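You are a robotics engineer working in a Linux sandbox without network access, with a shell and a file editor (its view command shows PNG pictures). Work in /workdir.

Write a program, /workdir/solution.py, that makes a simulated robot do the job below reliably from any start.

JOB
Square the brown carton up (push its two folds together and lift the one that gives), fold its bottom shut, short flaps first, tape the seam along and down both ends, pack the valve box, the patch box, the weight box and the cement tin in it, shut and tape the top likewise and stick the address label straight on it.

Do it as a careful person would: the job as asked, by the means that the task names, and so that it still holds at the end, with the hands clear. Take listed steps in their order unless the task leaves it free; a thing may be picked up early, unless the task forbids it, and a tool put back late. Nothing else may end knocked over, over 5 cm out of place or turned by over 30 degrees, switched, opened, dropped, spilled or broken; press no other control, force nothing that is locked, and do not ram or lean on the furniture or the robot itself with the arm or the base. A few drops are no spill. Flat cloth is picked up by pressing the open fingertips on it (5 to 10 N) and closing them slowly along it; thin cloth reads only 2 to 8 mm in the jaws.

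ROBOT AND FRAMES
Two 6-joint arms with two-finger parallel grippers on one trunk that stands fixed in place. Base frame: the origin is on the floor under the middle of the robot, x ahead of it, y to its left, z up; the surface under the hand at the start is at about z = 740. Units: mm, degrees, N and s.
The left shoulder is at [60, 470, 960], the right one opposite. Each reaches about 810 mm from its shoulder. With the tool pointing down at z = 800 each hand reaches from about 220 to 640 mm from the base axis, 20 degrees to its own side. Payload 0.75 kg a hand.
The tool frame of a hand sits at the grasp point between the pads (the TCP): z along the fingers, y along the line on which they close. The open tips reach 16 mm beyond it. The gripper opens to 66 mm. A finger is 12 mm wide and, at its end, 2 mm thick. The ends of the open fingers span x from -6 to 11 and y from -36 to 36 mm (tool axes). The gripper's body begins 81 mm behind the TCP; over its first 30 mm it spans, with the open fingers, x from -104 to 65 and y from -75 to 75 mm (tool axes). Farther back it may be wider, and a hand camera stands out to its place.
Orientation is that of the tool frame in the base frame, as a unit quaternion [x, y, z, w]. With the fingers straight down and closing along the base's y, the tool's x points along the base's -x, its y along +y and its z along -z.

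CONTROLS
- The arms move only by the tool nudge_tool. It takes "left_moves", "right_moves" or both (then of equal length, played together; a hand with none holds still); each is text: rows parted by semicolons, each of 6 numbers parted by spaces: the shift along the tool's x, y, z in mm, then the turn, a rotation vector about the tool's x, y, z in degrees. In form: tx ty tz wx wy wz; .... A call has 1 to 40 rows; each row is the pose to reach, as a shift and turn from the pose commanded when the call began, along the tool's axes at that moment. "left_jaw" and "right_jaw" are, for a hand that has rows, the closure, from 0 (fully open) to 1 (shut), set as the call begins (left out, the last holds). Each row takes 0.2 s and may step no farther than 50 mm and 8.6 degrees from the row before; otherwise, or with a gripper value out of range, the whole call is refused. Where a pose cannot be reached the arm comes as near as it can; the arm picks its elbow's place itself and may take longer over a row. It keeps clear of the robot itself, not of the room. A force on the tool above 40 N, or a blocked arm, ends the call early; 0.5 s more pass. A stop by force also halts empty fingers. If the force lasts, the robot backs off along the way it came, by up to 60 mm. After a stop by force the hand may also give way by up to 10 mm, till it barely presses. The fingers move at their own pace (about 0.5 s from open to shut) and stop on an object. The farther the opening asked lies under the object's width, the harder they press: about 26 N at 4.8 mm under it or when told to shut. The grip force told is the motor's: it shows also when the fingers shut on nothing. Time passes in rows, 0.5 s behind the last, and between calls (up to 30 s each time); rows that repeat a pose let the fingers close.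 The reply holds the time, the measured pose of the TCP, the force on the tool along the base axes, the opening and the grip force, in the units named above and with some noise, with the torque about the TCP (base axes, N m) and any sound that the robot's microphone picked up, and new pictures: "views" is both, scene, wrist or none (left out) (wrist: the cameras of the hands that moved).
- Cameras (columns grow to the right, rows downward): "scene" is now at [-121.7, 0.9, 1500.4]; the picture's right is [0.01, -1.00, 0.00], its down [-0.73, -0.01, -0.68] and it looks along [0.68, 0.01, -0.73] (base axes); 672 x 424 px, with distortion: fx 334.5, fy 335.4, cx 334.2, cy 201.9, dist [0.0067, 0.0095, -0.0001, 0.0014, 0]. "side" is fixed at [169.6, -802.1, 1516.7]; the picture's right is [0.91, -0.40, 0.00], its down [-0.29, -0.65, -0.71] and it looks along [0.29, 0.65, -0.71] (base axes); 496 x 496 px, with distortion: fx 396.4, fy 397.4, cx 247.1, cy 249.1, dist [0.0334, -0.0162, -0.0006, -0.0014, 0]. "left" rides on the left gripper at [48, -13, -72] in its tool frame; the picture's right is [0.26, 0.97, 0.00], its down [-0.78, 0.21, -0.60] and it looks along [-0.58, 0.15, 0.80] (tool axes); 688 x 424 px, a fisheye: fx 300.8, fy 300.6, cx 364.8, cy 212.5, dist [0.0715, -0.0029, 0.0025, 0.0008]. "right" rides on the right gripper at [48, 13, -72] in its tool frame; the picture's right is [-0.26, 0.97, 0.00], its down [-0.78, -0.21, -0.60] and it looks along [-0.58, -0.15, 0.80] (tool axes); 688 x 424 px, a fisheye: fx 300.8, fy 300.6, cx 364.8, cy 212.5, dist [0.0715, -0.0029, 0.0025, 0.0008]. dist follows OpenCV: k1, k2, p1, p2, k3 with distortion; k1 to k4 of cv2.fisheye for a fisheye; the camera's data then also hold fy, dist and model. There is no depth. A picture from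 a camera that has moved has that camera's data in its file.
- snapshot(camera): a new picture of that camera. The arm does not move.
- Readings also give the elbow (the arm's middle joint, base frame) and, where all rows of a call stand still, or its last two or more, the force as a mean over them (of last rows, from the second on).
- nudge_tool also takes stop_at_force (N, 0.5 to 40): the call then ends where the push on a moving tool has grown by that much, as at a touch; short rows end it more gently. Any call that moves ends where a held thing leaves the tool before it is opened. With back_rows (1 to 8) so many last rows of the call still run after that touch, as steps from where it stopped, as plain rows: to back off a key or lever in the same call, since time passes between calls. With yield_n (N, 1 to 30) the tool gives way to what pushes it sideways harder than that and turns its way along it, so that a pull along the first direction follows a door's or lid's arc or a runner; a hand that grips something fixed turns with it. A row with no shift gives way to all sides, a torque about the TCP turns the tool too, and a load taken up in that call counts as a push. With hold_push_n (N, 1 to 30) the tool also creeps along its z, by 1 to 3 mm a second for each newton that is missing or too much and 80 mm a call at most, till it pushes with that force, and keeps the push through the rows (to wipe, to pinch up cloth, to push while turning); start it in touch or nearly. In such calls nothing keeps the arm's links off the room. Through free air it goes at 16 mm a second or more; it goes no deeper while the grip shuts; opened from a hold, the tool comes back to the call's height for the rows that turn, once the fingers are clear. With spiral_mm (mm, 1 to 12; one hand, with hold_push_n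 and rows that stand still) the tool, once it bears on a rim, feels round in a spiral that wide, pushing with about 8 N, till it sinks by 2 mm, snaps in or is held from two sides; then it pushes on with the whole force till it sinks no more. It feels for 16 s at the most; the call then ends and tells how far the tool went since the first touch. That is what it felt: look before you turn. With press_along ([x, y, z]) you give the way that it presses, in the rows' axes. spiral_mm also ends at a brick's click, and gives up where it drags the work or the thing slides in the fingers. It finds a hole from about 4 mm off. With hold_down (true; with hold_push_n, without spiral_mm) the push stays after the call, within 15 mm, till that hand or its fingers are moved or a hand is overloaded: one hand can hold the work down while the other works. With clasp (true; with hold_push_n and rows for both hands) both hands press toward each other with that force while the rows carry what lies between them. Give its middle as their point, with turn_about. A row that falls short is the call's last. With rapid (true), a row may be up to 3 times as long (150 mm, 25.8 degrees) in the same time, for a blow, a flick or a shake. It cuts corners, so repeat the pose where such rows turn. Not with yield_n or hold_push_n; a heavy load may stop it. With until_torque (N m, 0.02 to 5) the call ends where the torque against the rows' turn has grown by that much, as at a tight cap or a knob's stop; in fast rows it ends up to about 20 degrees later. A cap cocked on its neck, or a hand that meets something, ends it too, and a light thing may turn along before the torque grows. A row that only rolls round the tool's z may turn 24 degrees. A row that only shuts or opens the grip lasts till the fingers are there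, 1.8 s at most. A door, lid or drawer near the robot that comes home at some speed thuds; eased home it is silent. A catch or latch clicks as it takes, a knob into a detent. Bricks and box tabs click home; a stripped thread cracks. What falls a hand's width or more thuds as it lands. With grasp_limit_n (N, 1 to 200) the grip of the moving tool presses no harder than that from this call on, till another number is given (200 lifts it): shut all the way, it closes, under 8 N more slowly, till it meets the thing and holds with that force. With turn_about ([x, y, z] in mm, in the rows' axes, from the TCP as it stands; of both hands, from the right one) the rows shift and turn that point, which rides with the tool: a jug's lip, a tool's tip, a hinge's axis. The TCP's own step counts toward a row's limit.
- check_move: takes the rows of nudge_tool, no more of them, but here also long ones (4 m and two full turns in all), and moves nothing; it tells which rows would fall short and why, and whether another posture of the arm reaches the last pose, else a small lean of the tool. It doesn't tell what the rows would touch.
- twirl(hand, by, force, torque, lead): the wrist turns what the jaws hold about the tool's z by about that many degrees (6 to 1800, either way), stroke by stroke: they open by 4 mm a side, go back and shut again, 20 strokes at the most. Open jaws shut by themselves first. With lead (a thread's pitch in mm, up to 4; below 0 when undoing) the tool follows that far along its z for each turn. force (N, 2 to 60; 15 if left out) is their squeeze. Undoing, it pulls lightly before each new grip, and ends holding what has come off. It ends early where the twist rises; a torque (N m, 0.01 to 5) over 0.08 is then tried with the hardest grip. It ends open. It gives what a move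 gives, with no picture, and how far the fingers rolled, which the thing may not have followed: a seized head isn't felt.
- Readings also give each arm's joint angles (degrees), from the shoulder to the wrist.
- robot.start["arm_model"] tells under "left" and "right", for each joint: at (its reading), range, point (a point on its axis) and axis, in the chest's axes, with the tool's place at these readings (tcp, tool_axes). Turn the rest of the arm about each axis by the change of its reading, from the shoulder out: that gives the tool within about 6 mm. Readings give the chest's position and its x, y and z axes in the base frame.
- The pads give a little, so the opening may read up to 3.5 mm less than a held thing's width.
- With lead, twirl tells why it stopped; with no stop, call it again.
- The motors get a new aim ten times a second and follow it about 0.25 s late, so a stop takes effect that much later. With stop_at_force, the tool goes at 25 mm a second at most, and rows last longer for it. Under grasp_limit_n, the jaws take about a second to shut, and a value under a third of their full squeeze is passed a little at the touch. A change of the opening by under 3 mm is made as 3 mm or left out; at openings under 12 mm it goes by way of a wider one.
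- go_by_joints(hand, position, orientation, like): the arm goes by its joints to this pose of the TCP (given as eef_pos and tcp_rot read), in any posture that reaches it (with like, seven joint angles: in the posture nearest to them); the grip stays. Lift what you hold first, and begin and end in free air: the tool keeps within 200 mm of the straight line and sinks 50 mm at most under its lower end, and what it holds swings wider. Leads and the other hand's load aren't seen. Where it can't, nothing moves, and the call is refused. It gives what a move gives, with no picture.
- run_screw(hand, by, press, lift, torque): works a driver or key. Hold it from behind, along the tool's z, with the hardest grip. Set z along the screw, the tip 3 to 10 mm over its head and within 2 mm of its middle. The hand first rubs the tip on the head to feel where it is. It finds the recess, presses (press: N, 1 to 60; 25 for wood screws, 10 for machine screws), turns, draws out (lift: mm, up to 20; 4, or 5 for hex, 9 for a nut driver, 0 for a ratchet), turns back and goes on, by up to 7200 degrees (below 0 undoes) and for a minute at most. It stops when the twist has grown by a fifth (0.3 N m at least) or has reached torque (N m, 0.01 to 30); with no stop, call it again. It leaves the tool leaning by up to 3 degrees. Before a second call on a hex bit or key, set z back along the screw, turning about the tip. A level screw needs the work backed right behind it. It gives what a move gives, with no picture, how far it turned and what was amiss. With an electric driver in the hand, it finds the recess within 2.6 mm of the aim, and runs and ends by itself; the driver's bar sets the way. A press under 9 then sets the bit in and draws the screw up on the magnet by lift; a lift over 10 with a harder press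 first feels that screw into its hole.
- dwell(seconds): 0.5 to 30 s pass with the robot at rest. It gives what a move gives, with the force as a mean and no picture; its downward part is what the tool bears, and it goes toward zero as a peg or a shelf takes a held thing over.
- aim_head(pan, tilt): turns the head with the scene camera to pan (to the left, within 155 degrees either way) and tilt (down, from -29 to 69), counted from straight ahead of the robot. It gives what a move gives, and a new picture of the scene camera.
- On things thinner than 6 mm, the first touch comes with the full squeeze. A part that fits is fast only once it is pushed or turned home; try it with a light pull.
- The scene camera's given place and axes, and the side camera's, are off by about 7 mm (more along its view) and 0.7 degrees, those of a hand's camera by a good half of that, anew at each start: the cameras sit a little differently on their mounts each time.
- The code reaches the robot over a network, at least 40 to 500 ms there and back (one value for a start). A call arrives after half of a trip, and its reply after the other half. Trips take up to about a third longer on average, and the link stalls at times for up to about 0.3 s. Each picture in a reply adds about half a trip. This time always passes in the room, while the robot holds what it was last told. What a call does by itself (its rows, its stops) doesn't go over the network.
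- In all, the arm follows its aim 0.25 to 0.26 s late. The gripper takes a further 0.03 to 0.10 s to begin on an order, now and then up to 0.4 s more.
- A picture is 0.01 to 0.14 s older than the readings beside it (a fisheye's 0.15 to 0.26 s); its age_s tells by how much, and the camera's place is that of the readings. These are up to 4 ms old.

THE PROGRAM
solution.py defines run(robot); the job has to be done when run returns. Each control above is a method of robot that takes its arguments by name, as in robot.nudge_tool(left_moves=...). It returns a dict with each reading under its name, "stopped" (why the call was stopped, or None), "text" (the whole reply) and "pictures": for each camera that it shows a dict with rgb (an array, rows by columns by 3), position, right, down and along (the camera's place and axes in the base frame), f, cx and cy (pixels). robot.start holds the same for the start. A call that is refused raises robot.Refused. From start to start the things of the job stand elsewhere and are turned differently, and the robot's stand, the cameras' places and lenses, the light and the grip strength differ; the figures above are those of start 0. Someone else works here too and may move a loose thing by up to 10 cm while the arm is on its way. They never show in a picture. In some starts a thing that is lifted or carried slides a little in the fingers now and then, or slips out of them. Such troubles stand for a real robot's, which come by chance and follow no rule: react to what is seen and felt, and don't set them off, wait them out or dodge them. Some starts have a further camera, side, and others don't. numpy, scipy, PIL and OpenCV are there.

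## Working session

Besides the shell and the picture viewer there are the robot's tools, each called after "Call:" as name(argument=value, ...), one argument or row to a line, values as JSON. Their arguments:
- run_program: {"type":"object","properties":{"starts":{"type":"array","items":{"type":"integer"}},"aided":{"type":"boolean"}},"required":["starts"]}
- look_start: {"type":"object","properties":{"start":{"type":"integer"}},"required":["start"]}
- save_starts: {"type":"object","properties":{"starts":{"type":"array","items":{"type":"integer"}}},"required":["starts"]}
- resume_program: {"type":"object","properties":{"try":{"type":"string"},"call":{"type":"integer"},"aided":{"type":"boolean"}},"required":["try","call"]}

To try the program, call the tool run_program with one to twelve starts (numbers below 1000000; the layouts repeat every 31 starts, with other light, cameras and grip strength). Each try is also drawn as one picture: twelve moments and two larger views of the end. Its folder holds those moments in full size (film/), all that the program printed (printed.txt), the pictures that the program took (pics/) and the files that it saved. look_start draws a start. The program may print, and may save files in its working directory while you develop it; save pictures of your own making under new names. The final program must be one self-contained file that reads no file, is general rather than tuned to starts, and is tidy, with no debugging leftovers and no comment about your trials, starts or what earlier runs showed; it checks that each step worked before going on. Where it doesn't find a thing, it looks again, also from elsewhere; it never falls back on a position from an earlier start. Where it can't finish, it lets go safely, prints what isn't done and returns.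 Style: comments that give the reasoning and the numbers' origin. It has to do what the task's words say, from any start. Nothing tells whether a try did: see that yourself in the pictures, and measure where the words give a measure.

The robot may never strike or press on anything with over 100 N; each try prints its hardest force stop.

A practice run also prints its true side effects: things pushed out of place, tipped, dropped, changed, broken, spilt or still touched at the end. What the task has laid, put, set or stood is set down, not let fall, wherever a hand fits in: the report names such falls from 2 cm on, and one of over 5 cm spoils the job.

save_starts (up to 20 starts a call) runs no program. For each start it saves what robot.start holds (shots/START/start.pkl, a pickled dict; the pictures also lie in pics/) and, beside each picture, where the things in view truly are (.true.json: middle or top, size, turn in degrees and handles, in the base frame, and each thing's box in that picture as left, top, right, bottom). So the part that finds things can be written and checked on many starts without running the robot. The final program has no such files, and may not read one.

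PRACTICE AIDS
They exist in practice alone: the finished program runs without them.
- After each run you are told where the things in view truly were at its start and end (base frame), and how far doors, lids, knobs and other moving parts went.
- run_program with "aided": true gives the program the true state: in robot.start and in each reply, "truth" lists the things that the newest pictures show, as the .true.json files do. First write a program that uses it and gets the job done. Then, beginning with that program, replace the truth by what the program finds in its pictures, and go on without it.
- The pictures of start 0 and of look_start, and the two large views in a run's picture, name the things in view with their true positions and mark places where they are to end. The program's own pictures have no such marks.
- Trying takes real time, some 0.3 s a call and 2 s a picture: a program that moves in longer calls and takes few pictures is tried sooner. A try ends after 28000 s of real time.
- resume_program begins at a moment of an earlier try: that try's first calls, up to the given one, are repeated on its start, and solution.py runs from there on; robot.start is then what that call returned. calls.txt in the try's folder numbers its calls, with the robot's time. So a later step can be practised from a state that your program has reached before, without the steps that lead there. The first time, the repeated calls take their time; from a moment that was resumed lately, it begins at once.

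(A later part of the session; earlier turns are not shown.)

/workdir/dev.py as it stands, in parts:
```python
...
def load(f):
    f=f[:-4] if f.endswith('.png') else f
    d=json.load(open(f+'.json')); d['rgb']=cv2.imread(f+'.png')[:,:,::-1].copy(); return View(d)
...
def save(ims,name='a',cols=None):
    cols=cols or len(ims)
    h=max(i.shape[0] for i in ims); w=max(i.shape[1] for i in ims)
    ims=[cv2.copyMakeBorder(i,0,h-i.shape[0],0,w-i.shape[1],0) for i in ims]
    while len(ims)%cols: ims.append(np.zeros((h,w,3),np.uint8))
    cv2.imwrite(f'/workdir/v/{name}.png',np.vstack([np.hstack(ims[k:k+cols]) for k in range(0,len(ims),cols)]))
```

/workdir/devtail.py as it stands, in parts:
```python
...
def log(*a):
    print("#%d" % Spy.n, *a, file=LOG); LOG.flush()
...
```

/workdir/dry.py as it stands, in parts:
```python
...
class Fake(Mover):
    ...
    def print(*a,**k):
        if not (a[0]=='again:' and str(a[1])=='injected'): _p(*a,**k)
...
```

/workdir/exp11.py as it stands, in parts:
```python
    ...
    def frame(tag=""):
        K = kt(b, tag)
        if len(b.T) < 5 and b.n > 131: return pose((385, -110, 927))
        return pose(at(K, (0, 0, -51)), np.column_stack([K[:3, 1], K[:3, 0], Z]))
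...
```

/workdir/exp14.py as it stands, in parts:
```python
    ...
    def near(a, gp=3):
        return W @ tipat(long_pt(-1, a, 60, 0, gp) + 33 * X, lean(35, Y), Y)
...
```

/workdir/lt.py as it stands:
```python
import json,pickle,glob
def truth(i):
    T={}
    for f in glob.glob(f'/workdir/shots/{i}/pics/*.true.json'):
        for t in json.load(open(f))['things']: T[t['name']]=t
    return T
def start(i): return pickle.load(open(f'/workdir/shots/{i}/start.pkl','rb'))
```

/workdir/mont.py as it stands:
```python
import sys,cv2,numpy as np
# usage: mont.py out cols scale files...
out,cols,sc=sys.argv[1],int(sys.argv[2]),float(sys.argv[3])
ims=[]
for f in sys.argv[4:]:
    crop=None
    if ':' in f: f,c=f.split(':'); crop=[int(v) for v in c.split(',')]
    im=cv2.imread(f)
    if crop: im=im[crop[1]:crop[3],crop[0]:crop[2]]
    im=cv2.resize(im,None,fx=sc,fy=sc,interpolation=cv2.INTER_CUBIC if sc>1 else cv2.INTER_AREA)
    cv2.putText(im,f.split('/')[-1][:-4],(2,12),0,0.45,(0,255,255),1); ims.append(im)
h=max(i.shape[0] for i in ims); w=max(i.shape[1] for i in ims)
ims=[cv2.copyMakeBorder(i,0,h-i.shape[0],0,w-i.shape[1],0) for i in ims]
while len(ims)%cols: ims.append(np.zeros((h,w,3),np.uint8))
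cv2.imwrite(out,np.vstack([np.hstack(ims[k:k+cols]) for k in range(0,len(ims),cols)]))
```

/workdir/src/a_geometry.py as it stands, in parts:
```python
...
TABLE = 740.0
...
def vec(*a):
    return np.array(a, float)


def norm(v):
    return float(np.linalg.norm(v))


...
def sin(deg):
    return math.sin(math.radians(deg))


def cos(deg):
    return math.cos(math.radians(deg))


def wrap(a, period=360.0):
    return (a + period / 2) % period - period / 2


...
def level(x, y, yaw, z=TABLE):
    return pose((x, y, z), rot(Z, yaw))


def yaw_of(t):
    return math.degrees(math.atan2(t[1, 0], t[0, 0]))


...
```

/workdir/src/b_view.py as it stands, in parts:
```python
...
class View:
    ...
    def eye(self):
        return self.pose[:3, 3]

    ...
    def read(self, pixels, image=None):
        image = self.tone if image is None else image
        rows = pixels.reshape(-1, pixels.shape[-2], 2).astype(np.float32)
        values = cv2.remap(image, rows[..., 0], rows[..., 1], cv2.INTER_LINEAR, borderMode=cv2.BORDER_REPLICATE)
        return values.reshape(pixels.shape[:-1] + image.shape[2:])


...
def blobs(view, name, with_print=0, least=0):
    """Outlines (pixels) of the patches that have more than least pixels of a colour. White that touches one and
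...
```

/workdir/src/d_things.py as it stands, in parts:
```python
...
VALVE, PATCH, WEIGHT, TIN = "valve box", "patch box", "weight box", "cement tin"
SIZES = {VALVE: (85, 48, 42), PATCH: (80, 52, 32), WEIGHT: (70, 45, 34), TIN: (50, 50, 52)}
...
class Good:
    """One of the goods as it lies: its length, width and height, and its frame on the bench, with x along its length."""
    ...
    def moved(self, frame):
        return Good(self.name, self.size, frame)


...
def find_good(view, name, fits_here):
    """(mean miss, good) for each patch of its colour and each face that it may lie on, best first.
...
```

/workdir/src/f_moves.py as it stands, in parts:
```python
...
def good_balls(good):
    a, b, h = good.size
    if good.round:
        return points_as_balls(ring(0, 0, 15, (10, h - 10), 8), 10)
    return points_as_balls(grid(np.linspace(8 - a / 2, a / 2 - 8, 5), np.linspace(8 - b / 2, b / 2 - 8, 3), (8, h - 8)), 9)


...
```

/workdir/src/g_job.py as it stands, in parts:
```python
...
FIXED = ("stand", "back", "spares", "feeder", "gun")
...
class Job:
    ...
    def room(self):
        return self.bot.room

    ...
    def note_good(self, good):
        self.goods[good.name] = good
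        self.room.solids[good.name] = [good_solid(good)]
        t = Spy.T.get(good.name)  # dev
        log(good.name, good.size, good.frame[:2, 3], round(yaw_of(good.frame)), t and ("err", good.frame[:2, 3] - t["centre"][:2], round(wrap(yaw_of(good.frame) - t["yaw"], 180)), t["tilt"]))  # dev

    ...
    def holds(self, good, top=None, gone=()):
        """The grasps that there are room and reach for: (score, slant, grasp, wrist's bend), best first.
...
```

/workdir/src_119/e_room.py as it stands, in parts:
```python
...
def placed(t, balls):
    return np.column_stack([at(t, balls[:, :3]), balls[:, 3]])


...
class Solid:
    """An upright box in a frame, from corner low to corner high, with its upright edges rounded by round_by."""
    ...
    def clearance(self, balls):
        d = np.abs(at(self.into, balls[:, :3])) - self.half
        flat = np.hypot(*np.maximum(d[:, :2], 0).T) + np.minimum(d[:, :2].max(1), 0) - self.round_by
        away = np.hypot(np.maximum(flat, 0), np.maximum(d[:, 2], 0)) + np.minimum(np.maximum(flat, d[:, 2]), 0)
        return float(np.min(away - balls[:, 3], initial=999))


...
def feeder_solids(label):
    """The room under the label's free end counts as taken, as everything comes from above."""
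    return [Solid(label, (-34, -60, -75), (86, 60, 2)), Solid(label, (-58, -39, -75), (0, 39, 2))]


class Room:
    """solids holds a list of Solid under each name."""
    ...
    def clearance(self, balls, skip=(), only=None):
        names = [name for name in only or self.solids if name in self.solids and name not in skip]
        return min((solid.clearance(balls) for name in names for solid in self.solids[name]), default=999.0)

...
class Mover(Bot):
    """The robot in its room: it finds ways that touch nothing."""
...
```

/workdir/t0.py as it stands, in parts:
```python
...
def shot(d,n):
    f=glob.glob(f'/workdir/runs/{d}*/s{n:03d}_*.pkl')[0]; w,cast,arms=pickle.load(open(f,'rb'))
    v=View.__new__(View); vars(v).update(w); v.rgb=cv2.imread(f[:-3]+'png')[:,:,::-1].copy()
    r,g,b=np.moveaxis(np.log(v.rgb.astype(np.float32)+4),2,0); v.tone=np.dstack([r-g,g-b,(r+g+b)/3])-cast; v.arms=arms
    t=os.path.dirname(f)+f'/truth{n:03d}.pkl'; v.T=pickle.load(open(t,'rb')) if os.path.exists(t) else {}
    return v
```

```bash
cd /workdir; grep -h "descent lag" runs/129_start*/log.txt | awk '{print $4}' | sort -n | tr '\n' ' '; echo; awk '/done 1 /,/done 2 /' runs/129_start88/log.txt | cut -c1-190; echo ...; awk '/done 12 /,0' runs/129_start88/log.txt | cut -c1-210
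```

```text
-3.1 -2.6 -2.2 -1.7 -1.5 -1.4 -1.3 -1.2 -1.1 -1.1 -1.1 -0.9 -0.9 -0.8 -0.7 -0.7 -0.6 -0.6 -0.6 -0.4 -0.4 -0.3 -0.3 -0.2 -0.2 -0.2 -0.2 -0.2 -0.1 0.1 0.1 0.2 0.3 0.3 0.4 0.5 0.5 0.5 0.8 0.8 0.9 0.9 1.0 1.1 1.1 1.7 2.0 2.0 11.8 
#48 === done 1 find the things cpu 1 t None
#48 plan [380. -36.] 0 margin 24 front 250.0 450.0 [6.4 1.3] touch 21 7
#51 valve box (85, 48, 42) [366.9 107.8] 105 ('err', array([-9.1,  2.8]), 0, 0)
#54 descent lag -2.6 valve box
#56 at good l at [366.5 108.4 771.9] err [-0.1 -0.4 -1.7] [ 0.1  0.  -0.4] F [-4.3  4.3 -6.3] w 60.9
#57 gripped l at [366.4 107.6 773.3] err [-0.2 -1.1 -0.3] [ 0.3 -0.1 -0.2] F [-0.5  1.  -0.5] w 47.1
#62 put l at [418.9 165.8 771.9] err [-0.3  0.1  1.2] [-0.2 -0.2  0. ] F [ 2.7 -2.6  7. ] w 47.1
#64 valve box (85, 48, 42) [420. 165.] 140 ('err', array([44., 60.]), 35, 0)
#67 cement tin (50, 50, 52) [470.1  76. ] -8 ('err', array([-7.9,  3. ]), -56, 0)
#70 descent lag 11.8 cement tin
#70 PRINT again: a finger has landed on the cement tin [('make_room', 1904), ('take', 1860)]
#70 PRINT Trying again, as a finger has landed on the cement tin.
#72 plan [380. -36.] 0 margin 24 front 250.0 450.0 [6.4 1.3] touch 21 7
#75 cement tin (50, 50, 52) [514.6 103.7] -8 ('err', array([-10.4,   2.7]), -47, 0)
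#78 cement tin (44, 49, 49) [515.6 105.2] 7 ('err', array([-9.4,  4.2]), -32, 0)
#78 PRINT again: no way to take the cement tin [('make_room', 1904), ('take', 1831)]
#78 PRINT Trying again, as no way to take the cement tin.
#80 plan [380. -36.] 0 margin 24 front 250.0 450.0 [6.4 1.3] touch 21 7
#80 === done 2 make room cpu 4 t 165.1
...
#391 === done 12 pack the weight box cpu 1 t None
#394 standing [352.9 -53.5  17.8   0.1   2.6  -1.5  -0.7   2.6] 0.61 no carton in truth
#397 standing [352.5 -53.5  17.8   0.    2.7  -1.5  -1.    2.9] 0.62 no carton in truth
#405 give -3 6.2 [-9.3 14.7  5.8] [ 9.3 -2.5 -2.1]
#406 give -5 10.3 [-8.9 17.5  6.6] [ 8.2 -4.8 -1.4]
#408 carried K [ 409.2 -184.5  792.3] yaw 37.5 l_z -0.00 h_z 1.00 th 89 lb=89 rb=89 kb=90 lt=0 rt=0 kt=1
#408  l at [309.5 -79.1 827.5] err [-4.6  0.6 -0.2] [ 0.4  0.3 -0.3] F [-6.3 16.9  6.3] w 0.0
#408  r at [ 488.2 -292.9  825.3] err [ 1.6 -7.6 -0.2] [-0.5 -0.  -0.9] F [-18.8  -5.7   5.1] w 65.8
#413 standing [ 406.4 -181.1   37.9    0.     1.3    1.2    2.6   -0.1] 0.56 K [ 409.5 -184.4  792. ] yaw 37.8 l_z 0.00 h_z 1.00 th 90 lt=0 rt=0 ft=0 kt=1
#413 PRINT again: no way to take the cement tin [('pack', 2547), ('take', 1831)]
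#413 PRINT Trying again, as no way to take the cement tin.
#413 seam hold [516.1 516.2 536.1]
#421 standing [ 406.4 -180.6   38.2   -0.1    1.7    0.7    3.    -0.8] 0.59 K [ 409.5 -184.4  792. ] yaw 37.8 l_z 0.00 h_z 1.00 th 90 lt=0 rt=0 ft=0 kt=1
#427 give -3 6.8 [-11.3  20.8   7.1] [27.4 -3.2 -8.6]
#428 give -5 10.6 [-13.5  22.4   6.1] [28.8 -4.5 -8. ]
#430 carried K [326.2 -67.  792.4] yaw 17.6 l_z 0.00 h_z 1.00 th 89 lb=89 rb=89 fb=90 kb=90 lt=0 rt=0 ft=0
#430  l at [302.8  74.4 822.6] err [-0.9  2.2 -5.1] [0.9 0.4 0.1] F [-10.   12.4   7.4] w 0.0
#430  r at [ 390.2 -189.7  824. ] err [ 3.5 -6.3 -1.6] [-0.6 -0.9 -0.3] F [15.  -1.5 -8.2] w 65.8
#435 standing [322.4 -62.   17.4   0.5   2.8  -1.6  -0.    2.8] 0.62 no carton in truth
#441 give -3 6.1 [-7.5 15.4  5.7] [ 9.3 -3.3 -3.5]
#442 give -5 10.4 [-8.1 18.2  4.7] [ 7.5 -6.2 -1.6]
#443 nudge_tool  left hand out of reach, approached as far as the arm can: row 6 (row 6: the arm would meet the robot's body; short by 6.0 mm and 4.0 degrees)
#444 carried K [335.7 -62.  792.4] yaw 33.5 l_z -0.00 h_z 1.00 th 89 lb=89 rb=89 fb=90 kb=90 lt=0 rt=0
#444  l at [247.9  51.8 821.7] err [-55.8 -20.2  -6. ] [ 1.2  0.4 14.7] F [-6.4 14.6  5.4] w 0.0
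#444  r at [ 407.1 -175.7  826.7] err [20.4  7.5  1.2] [-0.8 -0.2 16.9] F [-11.3  -8.6   5. ] w 65.8
#445 nudge_tool  left hand out of reach, approached as far as the arm can: row 2 (row 2: the arm would meet the robot's body; short by 4.0 mm and 0.0 degrees)
#450 standing [333.6 -61.6  34.    0.7   0.2   1.9  -1.1   2.8] 0.61 no carton in truth
#454 nudge_tool stopped in row 4 (right hand): the force on the tool passed its limit at 44 N (the reading left hand out of reach, approached as far as the arm can: row 4 (row 4: the arm would meet the robot's 
#454 PRINT again: a move was stopped in row 4 (right hand): the force on the tool passed its limit at 44 N (the readings are from after the stop); the commanded pose is now the measured one [('pack', 2542), ('s
#454 PRINT Trying again, as a move was stopped in row 4 (right hand): the force on the tool passed its limit at 44 N (the readings are from after the stop); the commanded pose is now the measured one.
#454 seam hold [ -0.6 146.9  14.4]
#463 standing [331.4 -63.1  33.3   0.5   0.2   1.   -1.8   2.8] 0.63 no carton in truth
#467 nudge_tool  left hand out of reach, approached as far as the arm can: row 4 (row 4: the arm would meet the robot's body; short by 16.0 mm and 1.0 degrees)
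#467 PRINT again: the left arm fell short [('pack', 2542), ('slide_to', 2509), ('clasp', 2466)]
#467 PRINT Trying again, as the left arm fell short.
#467 seam hold [ -1.7 142.6  -5.6]
#475 standing [331.1 -63.   33.4   0.2   0.4   1.   -1.9   3.1] 0.61 no carton in truth
#479 nudge_tool stopped in row 3 (left hand): the force on the tool passed its limit at 40 N (the readings left hand out of reach, approached as far as the arm can: row 3 (row 3: the arm would meet the robot's 
#479 PRINT again: a move was stopped in row 3 (left hand): the force on the tool passed its limit at 40 N (the readings are from after the stop); the commanded pose is now the measured one [('pack', 2542), ('sl
#479 FAILED 13 pack the cement tin Trouble('a move was stopped in row 3 (left hand): the force on the tool passed its limit at 40 N (the readings are from after the stop); the commanded pose is now the measured
#479 seam hold [ -6.2 122.4  82.9]
#487 gun [ 653.1 -534.3  769. ] 23 1.0
```

View /workdir/runs/129_start88/film.png

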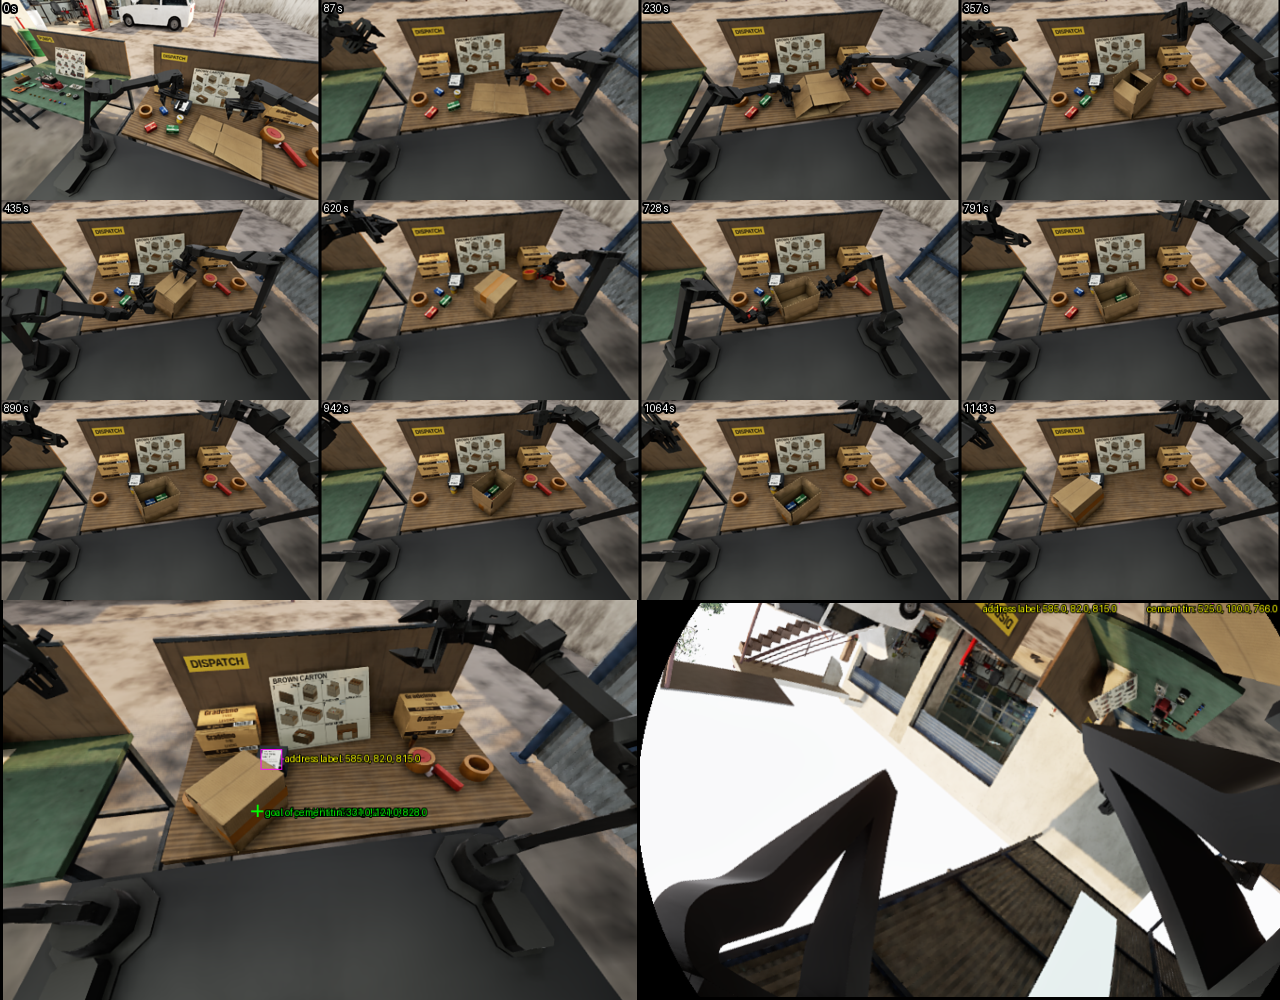

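```bash
cd /workdir && cat t0.py | cut -c1-200; cat t21.py | cut -c1-200; cat t44.py | cut -c1-200; ls /tmp/job*.pkl | wc -l; for r in 112 113 114 118 119 124 126 127 129; do python3 t44.py $r 2>/dev/null | cut -c1-150; done | head -60
```

```text
import json,glob,pickle,os,sys,time
exec(compile(''.join(open(f).read() for f in sorted(glob.glob('/workdir/src/*.py'))),'src','exec'))
from lt import truth
np.set_printoptions(precision=1,suppress=True,linewidth=200)
def load(f,cast=True):
    f=f[:-4] if f.endswith('.png') else f
    d=json.load(open(f+'.json')); d['rgb']=cv2.imread(f+'.png')[:,:,::-1].copy(); v=View(d)
    if cast: v.tone-=colour_cast([v])
    return v
def draw(v,lines,panels=(),im=None,col=(0,255,255),s=1):
    im=cv2.resize(v.rgb[:,:,::-1],None,fx=s,fy=s,interpolation=cv2.INTER_CUBIC) if im is None else im
    p,_=dots(np.array(lines),dot_counts(np.array(lines),7)); p=p[unhidden(v.eye,p,panels)]
    for u in (v.pixel(p)+0.5)*s:
        if 0<=u[0]<im.shape[1] and 0<=u[1]<im.shape[0]: im[int(u[1]),int(u[0])]=col
    return im
def save(ims,name='a',cols=None):
    cols=cols or len(ims); ims=list(ims)
    h=max(i.shape[0] for i in ims); w=max(i.shape[1] for i in ims)
    ims=[cv2.copyMakeBorder(i,0,h-i.shape[0],0,w-i.shape[1],0) for i in ims]
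    while len(ims)%cols: ims.append(np.zeros((h,w,3),np.uint8))
    cv2.imwrite(f'/workdir/v/{name}.png',np.vstack([np.hstack(ims[k:k+cols]) for k in range(0,len(ims),cols)]))
def crop(v,im,c,w=130,h=80,s=1):
    u=(v.pixel(np.array(c,float))*s).astype(int); w*=s; h*=s
    return cv2.copyMakeBorder(im,h,h,w,w,0)[max(0,u[1]):u[1]+2*h,max(0,u[0]):u[0]+2*w]
def survey(d):
    vs,casts,T=pickle.load(open(f'/workdir/runs/{d}/survey.pkl','rb')); out=[]
    names=[L,R]*2+['scene']+[L,R]*6+['scene']*9
    for w,name in zip(vs,names):
        v=View.__new__(View); vars(v).update(w); r,g,b=np.moveaxis(np.log(v.rgb.astype(np.float32)+4),2,0)
        v.tone=np.dstack([r-g,g-b,(r+g+b)/3])-casts[name]; v.name=name; out.append(v)
    A={}
    for f in sorted(glob.glob(f'/workdir/runs/{d}/truth*.pkl')): A.update(pickle.load(open(f,'rb')))
    return out,A
def shot(d,n):
    f=glob.glob(f'/workdir/runs/{d}*/s{n:03d}_*.pkl')[0]; w,cast,arms=pickle.load(open(f,'rb'))
    v=View.__new__(View); vars(v).update(w); v.rgb=cv2.imread(f[:-3]+'png')[:,:,::-1].copy()
    r,g,b=np.moveaxis(np.log(v.rgb.astype(np.float32)+4),2,0); v.tone=np.dstack([r-g,g-b,(r+g+b)/3])-cast; v.arms=arms
    t=os.path.dirname(f)+f'/truth{n:03d}.pkl'; v.T=pickle.load(open(t,'rb')) if os.path.exists(t) else {}
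    return v
exec(open('t0.py').read())
tail=open('devtail.py').read()
exec(tail[tail.index('def thaw'):tail.index('def truth_carton')])
def job(d,k):
    first,n,zero,state=pickle.load(open(glob.glob(f'runs/{d}*/stage{k:02d}.pkl')[0],'rb')); ZERO.update(zero); return thaw(state)
def log(*a): pass
import pickle,glob,sys
# moves of the goods seen in truth files
for d in sys.argv[1:]:
    last={}
    print(d,end=': ')
    for f in sorted(glob.glob(f'/workdir/runs/{d}/truth*.pkl')):
        T=pickle.load(open(f,'rb'))
        for k in ('valve box','patch box','weight box','cement tin'):
            if k in T:
                s=([round(x) for x in T[k]['centre']],round(T[k].get('tilt',0)))
                if k in last and (max(abs(a-b) for a,b in zip(s[0],last[k][0]))>5 or abs(s[1]-last[k][1])>10) and (s[0][1]>0 or s[1]>10) : print(f[-7:-4],k[:5],*s,end='; ')
                last[k]=s
    print()
31
112: 
113: 
114: 
118: 
119: 
124: 
126: 
127: 
129: 
```

```bash
cd /workdir && cat > t56.py <<'E'
# at the hand's looks: goods that moved between two truth files although the hand had not gripped them
import pickle,glob,sys,re,numpy as np
for d in sorted(glob.glob('runs/1[0-2]*_start*')):
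    try: L=open(d+'/log.txt').read().splitlines()
    except: continue
    grips=[int(l[1:].split()[0]) for l in L if ' gripped ' in l]
    last={}
    for f in sorted(glob.glob(d+'/truth*.pkl')):
        n=int(f[-7:-4]); T=pickle.load(open(f,'rb'))
        for k in ('valve box','patch box','weight box','cement tin','red tape gun','label feeder','spare tape roll'):
            if k in T:
                c=np.array(T[k]['centre'],float)
                if k in last and np.linalg.norm(c-last[k][1])>15 and not any(last[k][0]<=g<=n for g in grips) and c[1]>-20 and last[k][1][1]>-20 and n-last[k][0]<40:
                    print(d[5:],n,k[:6],last[k][1][:2].round(),(c-last[k][1]).round(),round(np.linalg.norm(c-last[k][1])),round(T[k].get('yaw',0)-last[k][2]))
                last[k]=n,c,T[k].get('yaw',0)
E
python3 t56.py | head -50; python3 - <<'E'
import pickle
T=pickle.load(open('/workdir/runs/129_start88/truth075.pkl','rb')); print(T['cement tin']); print(T.get('label feeder')); print(T['address label'])
E
```

```text
104_start13 272 red ta [203.  20.] [  5.  -6. -24.] 25 2
104_start13 658 red ta [228.  20.] [  7. -10. -19.] 23 2
104_start17 259 red ta [190.  14.] [  7.  -9. -25.] 27 2
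104_start17 744 red ta [219.  18.] [-30.  -6. 154.] 157 1
104_start2 270 red ta [175.  27.] [  8. -11. -23.] 27 2
104_start4 266 red ta [168.  11.] [  7.  -9. -20.] 23 1
104_start4 577 red ta [205.  21.] [ 10. -13. -18.] 24 1
105_start17 528 red ta [224.  20.] [  4.  -6. -17.] 18 1
106_start0 292 red ta [179.   6.] [  9. -10. -23.] 27 2
106_start0 564 red ta [230.  42.] [ 10. -12. -24.] 29 2
106_start1 238 red ta [191.  14.] [  8.  -9. -25.] 28 1
106_start1 551 red ta [220.  25.] [  7.  -5. -19.] 21 -1
106_start22 302 red ta [170.  24.] [ 10. -11. -24.] 28 2
106_start22 581 red ta [230.  32.] [  8. -11. -23.] 27 2
106_start24 319 red ta [173.  26.] [ 16. -16. -28.] 36 2
106_start24 412 red ta [172.  28.] [ 14. -22. -27.] 38 2
106_start24 502 red ta [169.  29.] [ 10. -12. -27.] 31 2
106_start24 599 red ta [171.  47.] [ 12. -19. -31.] 38 0
106_start24 706 red ta [183.  27.] [  7.  -7. -24.] 26 1
106_start24 805 red ta [181.  48.] [ 10. -17. -25.] 32 1
106_start5 328 red ta [184.  18.] [  7.  -9. -25.] 27 2
106_start5 606 red ta [226.  28.] [ 11. -13. -23.] 29 2
106_start8 339 red ta [162.  20.] [  8. -16. -25.] 31 -2
106_start8 440 red ta [164.  24.] [ 12. -30. -33.] 46 -5
106_start8 544 red ta [161.  25.] [-11. -44.  56.] 72 -6
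108_start8 266 red ta [151.  35.] [ -7.  -5. -26.] 27 -6
108_start8 273 red ta [144.  30.] [-36.  -4. 111.] 117 0
108_start8 351 red ta [151.  35.] [ 13. -13. -26.] 32 2
108_start8 632 red ta [218.  41.] [ 14. -21. -12.] 28 3
109_start24 320 red ta [180.  34.] [ 10. -15. -22.] 28 1
110_start24 346 red ta [184.  32.] [  4. -11. -77.] 78 0
110_start24 463 red ta [178.  31.] [ 10. -10. -73.] 74 2
110_start24 579 red ta [179.  32.] [  9. -12. -79.] 80 1
111_start8 634 red ta [214.  37.] [ 17. -28. -23.] 40 1
112_start10 294 red ta [196.  61.] [-34.  -1.  38.] 51 0
112_start11 258 red ta [182.  28.] [ 10. -16. -38.] 42 1
112_start11 594 red ta [205.  22.] [ 19. -25. -23.] 39 2
112_start7 249 red ta [177.  34.] [  9. -12. -38.] 41 2
112_start7 533 red ta [209.  41.] [ 20. -24. -20.] 37 3
112_start9 296 red ta [196.  39.] [  9. -13. -38.] 41 1
112_start9 578 red ta [234.  37.] [ 15. -22. -23.] 35 1
113_start10 294 red ta [203.  37.] [ 26. -26. -40.] 54 5
113_start12 308 red ta [174.  30.] [ 10. -12. -38.] 41 2
113_start12 616 red ta [217.  39.] [ 17. -22. -19.] 34 1
113_start14 288 red ta [178.  34.] [ 14. -19. -39.] 46 2
113_start14 616 red ta [228.  42.] [ 23. -13. -22.] 34 -3
113_start15 313 red ta [169.  35.] [  8.  -9. -33.] 35 2
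113_start15 646 red ta [220.  39.] [ 18. -21. -24.] 37 2
113_start3 292 red ta [170.  25.] [ 11. -10. -43.] 45 3
113_start3 620 red ta [210.  28.] [ 18. -21. -22.] 35 2
{'name': 'cement tin', 'centre': [525.0, 101.0, 766.0], 'size': [50.0, 50.0, 52.0], 'yaw': -141.0, 'tilt': 0, 'foot_top_z': [740.0, 792.0]}
{'name': 'label feeder', 'centre': [611.0, 78.0, 777.0], 'size': [120.0, 118.0, 75.0], 'yaw': -100.0, 'tilt': 0, 'foot_top_z': [740.0, 815.0]}
{'name': 'address label', 'centre': [585.0, 82.0, 815.0], 'size': [76.0, 114.0, 0.0], 'yaw': -100.0, 'tilt': 0, 'foot_top_z': [814.0, 816.0]}
```

```bash
cd /workdir && python3 mont.py v/a.png 2 0.9 runs/129_start88/s067_left.png runs/129_start88/s075_left.png runs/129_start88/s078_left.png runs/129_start88/s413_scene.png
```

```text
(no output)
```

View /workdir/v/a.png

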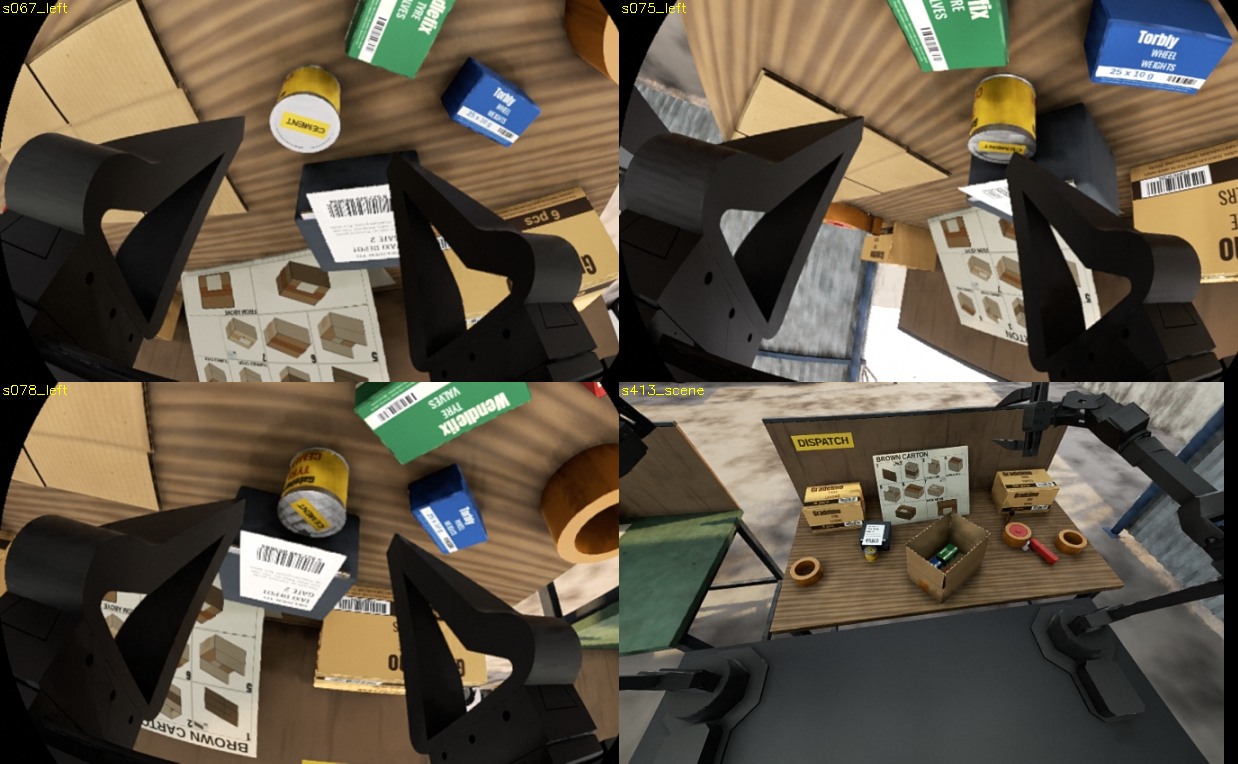

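```bash
cd /workdir && python3 t56.py | grep -v "red ta" | head -40; cat > t57.py <<'E'
exec(open('t21.py').read())
import random
# share of randomly displaced goods that can't be taken
def mk(n):
    old=pickle.load(open(f'/tmp/job{n}.pkl','rb'))
    J=Job.__new__(Job); J.bot=Mover.__new__(Mover); J.bot.room=Room(); J.goods={}; J.top=None
    J.flat,J.label,J.gun,J.room.solids,J.room.front,J.room.left=old.flat,old.label,old.gun,old.room.solids,old.room.front,old.room.left
    J.room.solids['feeder']=feeder_solids(J.label)
    for k,f in old.goods.items(): J.note_good(Good(k,SIZES[k],f))
    return J
random.seed(1); tot=none=alone=under=0; bad=[]
for n in range(31):
    if n==8: continue
    J=mk(n); body=Solid(J.label,(-34,-60,-75),(86,60,2))
    for name in SIZES:
        g0=J.goods[name]; k=0
        while k<6:
            d,a=random.uniform(50,90),random.uniform(0,360)
            g=g0.moved(level(*(g0.frame[:2,3]+d*vec(cos(a),sin(a))),yaw_of(g0.frame)+random.uniform(-15,15)))
            b=placed(g.frame,good_balls(g))
            if J.room.clearance(b,skip=(name,'feeder'))<2 or body.clearance(b)<2 or b[:,0].min()<J.room.front+10 or b[:,1].max()>J.room.left-10: continue
            k+=1; tot+=1; J.note_good(g)
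            under+=J.room.solids['feeder'][-1].clearance(np.vstack([b+(0,0,u,0) for u in (0,30,60)]))<3
            if not J.holds(g):
                none+=1
                if not J.holds(g,None,list(SIZES)):
                    alone+=1; near=min((J.room.clearance(b,only=[o]),o) for o in FIXED); bad.append((n,name[:5],g.frame[:2,3].round().tolist(),round(wrap(yaw_of(g.frame),180)),round(near[0]),near[1]))
            J.note_good(g0)
print(tot,'no grasp',none,'even alone',alone,'under label',under)
import collections; print(collections.Counter((b[1],b[-1]) for b in bad)); print(bad[::max(1,len(bad)//14)])
E
time python3 t57.py
```

```text
117_start52 91 cement [491.  29.] [  7.  28. -94.] 98 45
129_start88 75 cement [478.  73.] [47. 28.  0.] 55 -9
129_start88 487 weight [350. -16.] [-13. 153.   2.] 154 6Traceback (most recent call last):
  File "/workdir/t57.py", line 14, in <module>
    J=mk(n); body=Solid(J.label,(-34,-60,-75),(86,60,2))
  File "/workdir/t57.py", line 9, in mk
    for k,f in old.goods.items(): J.note_good(Good(k,SIZES[k],f))
                                  ~~~~~~~~~~~^^^^^^^^^^^^^^^^^^^^
  File "src", line 1664, in note_good
NameError: name 'Spy' is not defined

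real	0m0.699s
user	0m0.645s
sys	0m0.107s
```

```bash
cd /workdir && cat >> t21.py <<'E'
class Spy: T={}; n=0
def rep(*a): pass
def kt(*a): pass
def carton_words(): return ''
E
time python3 t57.py; grep -n "valve box\|gripped\|at good\|again" runs/129_start91/log.txt | cut -c1-150 | tail -14
```

```text
720 no grasp 47 even alone 29 under label 48
Counter({('cemen', 'feeder'): 9, ('weigh', 'feeder'): 7, ('weigh', 'spares'): 4, ('patch', 'feeder'): 3, ('patch', 'spares'): 3, ('valve', 'feeder'): 2, ('patch', 'back'): 1})
[(0, 'weigh', [486.0, 83.0], 61, -4, 'feeder'), (1, 'patch', [510.0, 73.0], -21, -4, 'feeder'), (3, 'weigh', [550.0, 50.0], 36, 27, 'feeder'), (4, 'patch', [499.0, 146.0], 4, 7, 'spares'), (7, 'patch', [412.0, 279.0], -25, 3, 'spares'), (7, 'cemen', [516.0, 123.0], -81, -21, 'feeder'), (9, 'patch', [483.0, 89.0], 76, -7, 'feeder'), (14, 'weigh', [489.0, 150.0], 6, 10, 'spares'), (14, 'cemen', [542.0, 30.0], 45, -21, 'feeder'), (15, 'weigh', [490.0, 125.0], 85, -15, 'feeder'), (17, 'cemen', [444.0, -3.0], -4, -18, 'feeder'), (19, 'weigh', [510.0, 90.0], 42, -6, 'feeder'), (20, 'valve', [515.0, 177.0], 64, 4, 'feeder'), (25, 'weigh', [377.0, 393.0], -81, 7, 'spares'), (28, 'cemen', [489.0, 37.0], 15, -17, 'feeder')]
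193:#420 valve box (85, 48, 42) [361.8 317.7] 48 ('err', array([3.8, 1.7]), 3, 0)
194:#425 valve box (85, 48, 42) [362.1 317.7] 48 ('err', array([4.1, 1.7]), 3, 0)
195:#430 valve box (85, 48, 42) [362.1 317.7] 48 ('err', array([4.1, 1.7]), 3, 0)
196:#436 descent lag -0.7 valve box
197:#438 at good l at [360.9 316.5 771.1] err [ 0.2  0.2 -1.5] [ 0.1  0.  -0.1] F [-6.7  6.4  6. ] w 60.7
198:#439 gripped l at [361.8 315.  771.2] err [ 1.1 -1.2 -1.5] [-0.1  0.1 -0.1] F [-5.4  2.1  2.7] w 47.0
201:#449 valve box in carton (85, 48, 42) [  64.2  -63.9 -103. ] 8.2
202:#449 === done 10 pack the valve box cpu 4 t None
206:#460 at good l at [405.6 228.  765.9] err [ 0.9  1.8 -1.1] [ 0.3 -0.2  0.1] F [ 6.  -3.8 -7.5] w 65.1
207:#461 gripped l at [405.1 227.4 766.6] err [ 0.5  1.2 -0.4] [ 0.1 -0.   0.4] F [ 2.1 -1.9 -0.4] w 50.6
215:#485 at good l at [511.4 165.9 764.2] err [ 0.   0.  -2.8] [-0.3  0.1 -0.2] F [-18.1  12.7   3.4] w 57.8
216:#486 gripped l at [511.7 165.3 764.7] err [ 0.3 -0.6 -2.3] [-0.4  0.1 -0.2] F [-9.8  7.3  4.3] w 44.3
224:#507 at good l at [614.7 164.4 782.9] err [ 2.2 -2.1  0.3] [-0.5 -0.2  0.1] F [ 21.4 -13.7  -6.8] w 63.4
225:#508 gripped l at [614.5 166.1 782.3] err [ 2.  -0.5 -0.3] [-0.4 -0.2  0. ] F [ 9.7 -5.2 -0.3] w 49.1
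real	0m22.188s
user	0m22.119s
sys	0m0.051s
```

```bash
cd /workdir && awk '/done 1 /,/done 2 /' runs/129_start91/log.txt | grep -i "valve\|gripped\|put" | cut -c1-150; awk '/done 9 /,/done 10 /' runs/129_start91/log.txt | cut -c1-170; grep -n "def holds" -A62 src/g_job.py | grep -n "# dev"
```

```text
#57 gripped l at [384.1 196.2 767. ] err [ 2.4 -0.3  0.3] [ 0.1  0.  -0.6] F [-5.8  4.8  3.7] w 50.6
#62 put l at [405.8 225.1 766.8] err [ 1.6 -0.5  3.1] [-0.1 -0.4  0.1] F [ 0.2 -0.7 12.8] w 50.6
#73 gripped l at [464.8  39.7 783.5] err [ 2.   1.1 -0.2] [ 0.1 -0.2  0.4] F [-10.4  11.    4.2] w 49.4
#78 put l at [613.5 165.1 784.3] err [-0.6 -0.3  3.7] [ 0.1  0.  -0.1] F [-3.2  2.9 10.1] w 49.4
#83 valve box (85, 48, 42) [356.4  35. ] 76 ('err', array([ 1.4, -2. ]), 0, 0)
#86 descent lag -0.2 valve box
#89 gripped l at [354.   36.2 771.4] err [-2.4  1.2 -2.6] [ 0.3  0.5 -0.2] F [ 3.3 -5.5  5.9] w 46.8
#94 put l at [359.8 314.8 771.9] err [-0.2 -0.2  0.9] [ 0.2 -0.   0. ] F [ 4.5 -0.8 11.1] w 47.0
#96 valve box (85, 48, 42) [360. 315.] 45 ('err', array([  5., 278.]), -31, 0)
#364 === done 9 turn the carton over cpu 3 t None
#367 standing [405.  -58.6  21.4   1.8   0.6  -2.2  -0.7   2.1] 0.59 no carton in truth
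#373 give -3 2.5 [-7.4 11.   5.7] [17.4  1.3 -9.6]
#374 give -5 5.6 [-8.4 13.6  5. ] [14.9 -0.6 -8.8]
#375 give -7 9.1 [-10.3  15.1   4.9] [ 19.4  -1.1 -10. ]
#377 carried K [397.  -55.  792.4] yaw 15.7 l_z -0.00 h_z 1.00 th 88 lb=89 rb=89 fb=90 kb=90 lt=0 rt=0
#377  l at [349.9  72.4 823.2] err [ 0.4  2.8 -4.5] [0.5 0.5 0.3] F [  5.9  -4.7 -10.4] w 0.0
#377  r at [ 434.1 -187.4  820.8] err [ 3.2 -6.7 -4.7] [-0.4 -0.2 -0.6] F [16.4 -3.1 -9.4] w 65.9
#382 standing [399.  -53.7  16.    1.3   1.6  -3.3  -2.3   4. ] 0.61 no carton in truth
#389 valve box (85, 48, 42) [362.  317.7] 47 ('err', array([4. , 1.7]), 2, 0)
#394 valve box (85, 48, 42) [361.9 317.7] 48 ('err', array([3.9, 1.7]), 3, 0)
#397 valve box (48, 42, 85) [343.  301.7] 52 ('err', array([-15. , -14.3]), 7, 0)
#403 descent lag 0.1 valve box
#405 at good l at [340.8 301.4 813.5] err [-1.   1.4 -2.1] [-0.2  0.5  0.2] F [ 0.1 -1.1  4.7] w 54.6
#406 gripped l at [340.2 302.  813.2] err [-1.5  1.9 -2.5] [-0.2  0.5  0.4] F [ 1.2 -1.3  4.7] w 0.0
#406 PRINT again: the valve box isn't in the jaws [('pack', 2549), ('take', 1869)]
#406 PRINT Trying again, as the valve box isn't in the jaws.
#406 seam hold [ 46.4 361.9 -44.5]
#412 valve box (85, 48, 42) [362.1 317.7] 47 ('err', array([4.1, 1.7]), 2, 0)
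#415 standing [399.  -53.6  15.9   1.2   1.8  -3.5  -2.4   4. ] 0.61 no carton in truth
#420 valve box (85, 48, 42) [361.8 317.7] 48 ('err', array([3.8, 1.7]), 3, 0)
#425 valve box (85, 48, 42) [362.1 317.7] 48 ('err', array([4.1, 1.7]), 3, 0)
#430 valve box (85, 48, 42) [362.1 317.7] 48 ('err', array([4.1, 1.7]), 3, 0)
#436 descent lag -0.7 valve box
#438 at good l at [360.9 316.5 771.1] err [ 0.2  0.2 -1.5] [ 0.1  0.  -0.1] F [-6.7  6.4  6. ] w 60.7
#439 gripped l at [361.8 315.  771.2] err [ 1.1 -1.2 -1.5] [-0.1  0.1 -0.1] F [-5.4  2.1  2.7] w 47.0
#443 lowered 0 lag 1.5 [ 3.6 -4.5  3.7]
#445 put l at [443.1 -96.5 786. ] err [ 1.   1.8 -1.5] [ 0.2 -0.   0.4] F [-4.5  7.   5.1] w 47.0
#449 valve box in carton (85, 48, 42) [  64.2  -63.9 -103. ] 8.2
#449 === done 10 pack the valve box cpu 4 t None
```

```bash
cd /workdir && ls runs/129_start91/s3[89]*_left.png runs/129_start91/s4[0-3]*_left.png | tr '\n' ' '; python3 - <<'E'
exec(open('t21.py').read())
fs=sorted(glob.glob('runs/129_start91/s3[89]*_left.png')+glob.glob('runs/129_start91/s4[0-3]*_left.png'))
ims=[]
for f in fs:
    n=int(f.split('/s')[-1][:3]); v=shot('129_start91',n)
    found=find_good(v,VALVE,lambda p:True)
    print(n,[(round(m,1),g.size,g.frame[:2,3].round()) for m,g in found[:3]])
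    im=v.rgb[:,:,::-1].copy()
    s=v.f[0]/(v.eye[2]-TABLE-42)
    for o in blobs(v,'green',32*s,80*s*s): cv2.polylines(im,[o.astype(np.int32)],True,(0,255,255),1)
    ims.append(cv2.resize(im,None,fx=.62,fy=.62))
save(ims[:3],cols=3)
v=shot('129_start88',78); print([(round(m,1),g.size,g.frame[:2,3].round()) for m,g in find_good(v,TIN,lambda p:True)[:4]])
v=shot('129_start88',75); print([(round(m,1),g.size,g.frame[:2,3].round()) for m,g in find_good(v,TIN,lambda p:True)[:4]])
E
```

```text
runs/129_start91/s387_left.png runs/129_start91/s392_left.png runs/129_start91/s397_left.png runs/129_start91/s400_left.png runs/129_start91/s418_left.png runs/129_start91/s423_left.png runs/129_start91/s428_left.png runs/129_start91/s433_left.png 387 [(11.7, (48, 42, 85), array([336., 313.])), (17.9, (85, 42, 48), array([341., 320.])), (19.3, (85, 48, 42), array([343., 324.]))]
392 [(7.9, (48, 42, 85), array([339., 312.])), (15.8, (85, 48, 42), array([347., 329.])), (14.9, (85, 42, 48), array([344., 325.]))]
397 [(2.8, (48, 42, 85), array([343., 302.])), (4.8, (85, 48, 42), array([356., 325.])), (4.7, (85, 42, 48), array([355., 322.]))]
400 [(4.5, (48, 42, 85), array([345., 306.])), (9.5, (85, 48, 42), array([360., 320.])), (9.2, (85, 42, 48), array([358., 318.]))]
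418 [(4.4, (85, 48, 42), array([356., 324.])), (3.2, (48, 42, 85), array([344., 302.])), (4.2, (85, 42, 48), array([357., 318.]))]
423 [(12.4, (48, 42, 85), array([335., 311.])), (18.1, (85, 42, 48), array([341., 318.])), (19.4, (85, 48, 42), array([342., 322.]))]
428 [(11.6, (48, 42, 85), array([339., 311.])), (18.2, (85, 42, 48), array([343., 321.])), (19.5, (85, 48, 42), array([343., 326.]))]
433 [(11.5, (48, 42, 85), array([339., 311.])), (19.5, (85, 48, 42), array([345., 322.])), (18.3, (85, 42, 48), array([343., 319.]))]
[(1.7, (44, 49, 49), array([516., 105.])), (1.7, (44, 49, 49), array([516., 105.])), (3.7, (50, 50, 52), array([517., 105.])), (3.7, (50, 50, 52), array([517., 105.]))]
[(1.8, (50, 50, 52), array([515., 104.])), (1.8, (50, 50, 52), array([515., 104.])), (2.3, (44, 49, 49), array([514., 103.])), (2.3, (44, 49, 49), array([514., 103.]))]
```

View /workdir/v/a.png

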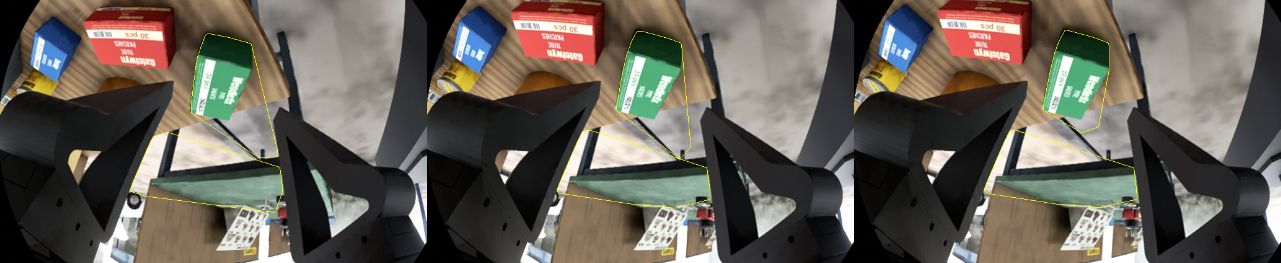

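```bash
cd /workdir && cat t50.py | cut -c1-240
```

```text
# benchmark of find_good on logged pictures with truth: goods on the bench
exec(open('t21.py').read())
import re,multiprocessing as mp
def cases():
    out=[]
    for d in sorted(glob.glob('runs/11[2347]_*')+glob.glob('runs/10[46]_*')+glob.glob('runs/09[6789]_*')+glob.glob('runs/1[2-9]?_*')):
        seen=set()
        for l in open(d+'/log.txt') if os.path.exists(d+'/log.txt') else ():
            m=re.match(r'#(\d+) (cement tin|\w+ box) \(',l)
            if m and glob.glob(f'{d}/s{int(m[1]):03d}_*.pkl'): out.append((d[5:],int(m[1]),m[2]))
        f=sorted(glob.glob(d+'/s0[34]?_scene.pkl'))
        if f and 'stage02.pkl' in os.listdir(d): out+=[(d[5:],int(os.path.basename(f[0])[1:4]),n) for n in SIZES]
    out+=[('114_start52',n,TIN) for n in (94,97,100,103,106,109,112)]
    return sorted(set(out))
def one(c):
    d,n,name=c
    try: v=shot(d+'/../'+d,n)
    except Exception: return None
    t=v.T.get(name)
    if not t or t['centre'][2]>790: return None
    F=find_good(v,name,on_bench); lim=4.5
    g=next(((m,g) for m,g in F if m<lim),None)
    if g is None: return c,v.fisheye,'none',min([m for m,g in F],default=99),t['tilt']
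    e=norm(g[1].frame[:2,3]-t['centre'][:2]); h=t['foot_top_z'][1]-t['foot_top_z'][0]
    wrong=abs(g[1].size[2]-2*(t['centre'][2]-TABLE))>4 or (name==TIN and g[1].round!=(abs(t['tilt']-90)>45))
    return c,v.fisheye,'far' if e>25 else 'face' if wrong else 'ok',g[0],e
if __name__=='__main__':
    import collections
    res=[r for r in mp.Pool(2).map(one,cases()) if r]
    for fish in (False,True):
        for name in SIZES:
            rr=[r for r in res if r[1]==fish and r[0][2]==name]; ok=[r for r in rr if r[2]=='ok']
            print('wrist' if fish else 'scene',name,dict(collections.Counter(r[2] for r in rr)),'miss %.2f max %.1f err %.1f'%(np.mean([r[3] for r in ok]),max(r[3] for r in ok),np.mean([r[4] for r in ok])))
    print(*['%s %d %s %s %.1f'%(*r[0][:2],r[0][2][:5],r[2],r[3]) for r in res if r[2]!='ok'],sep='; ')
```

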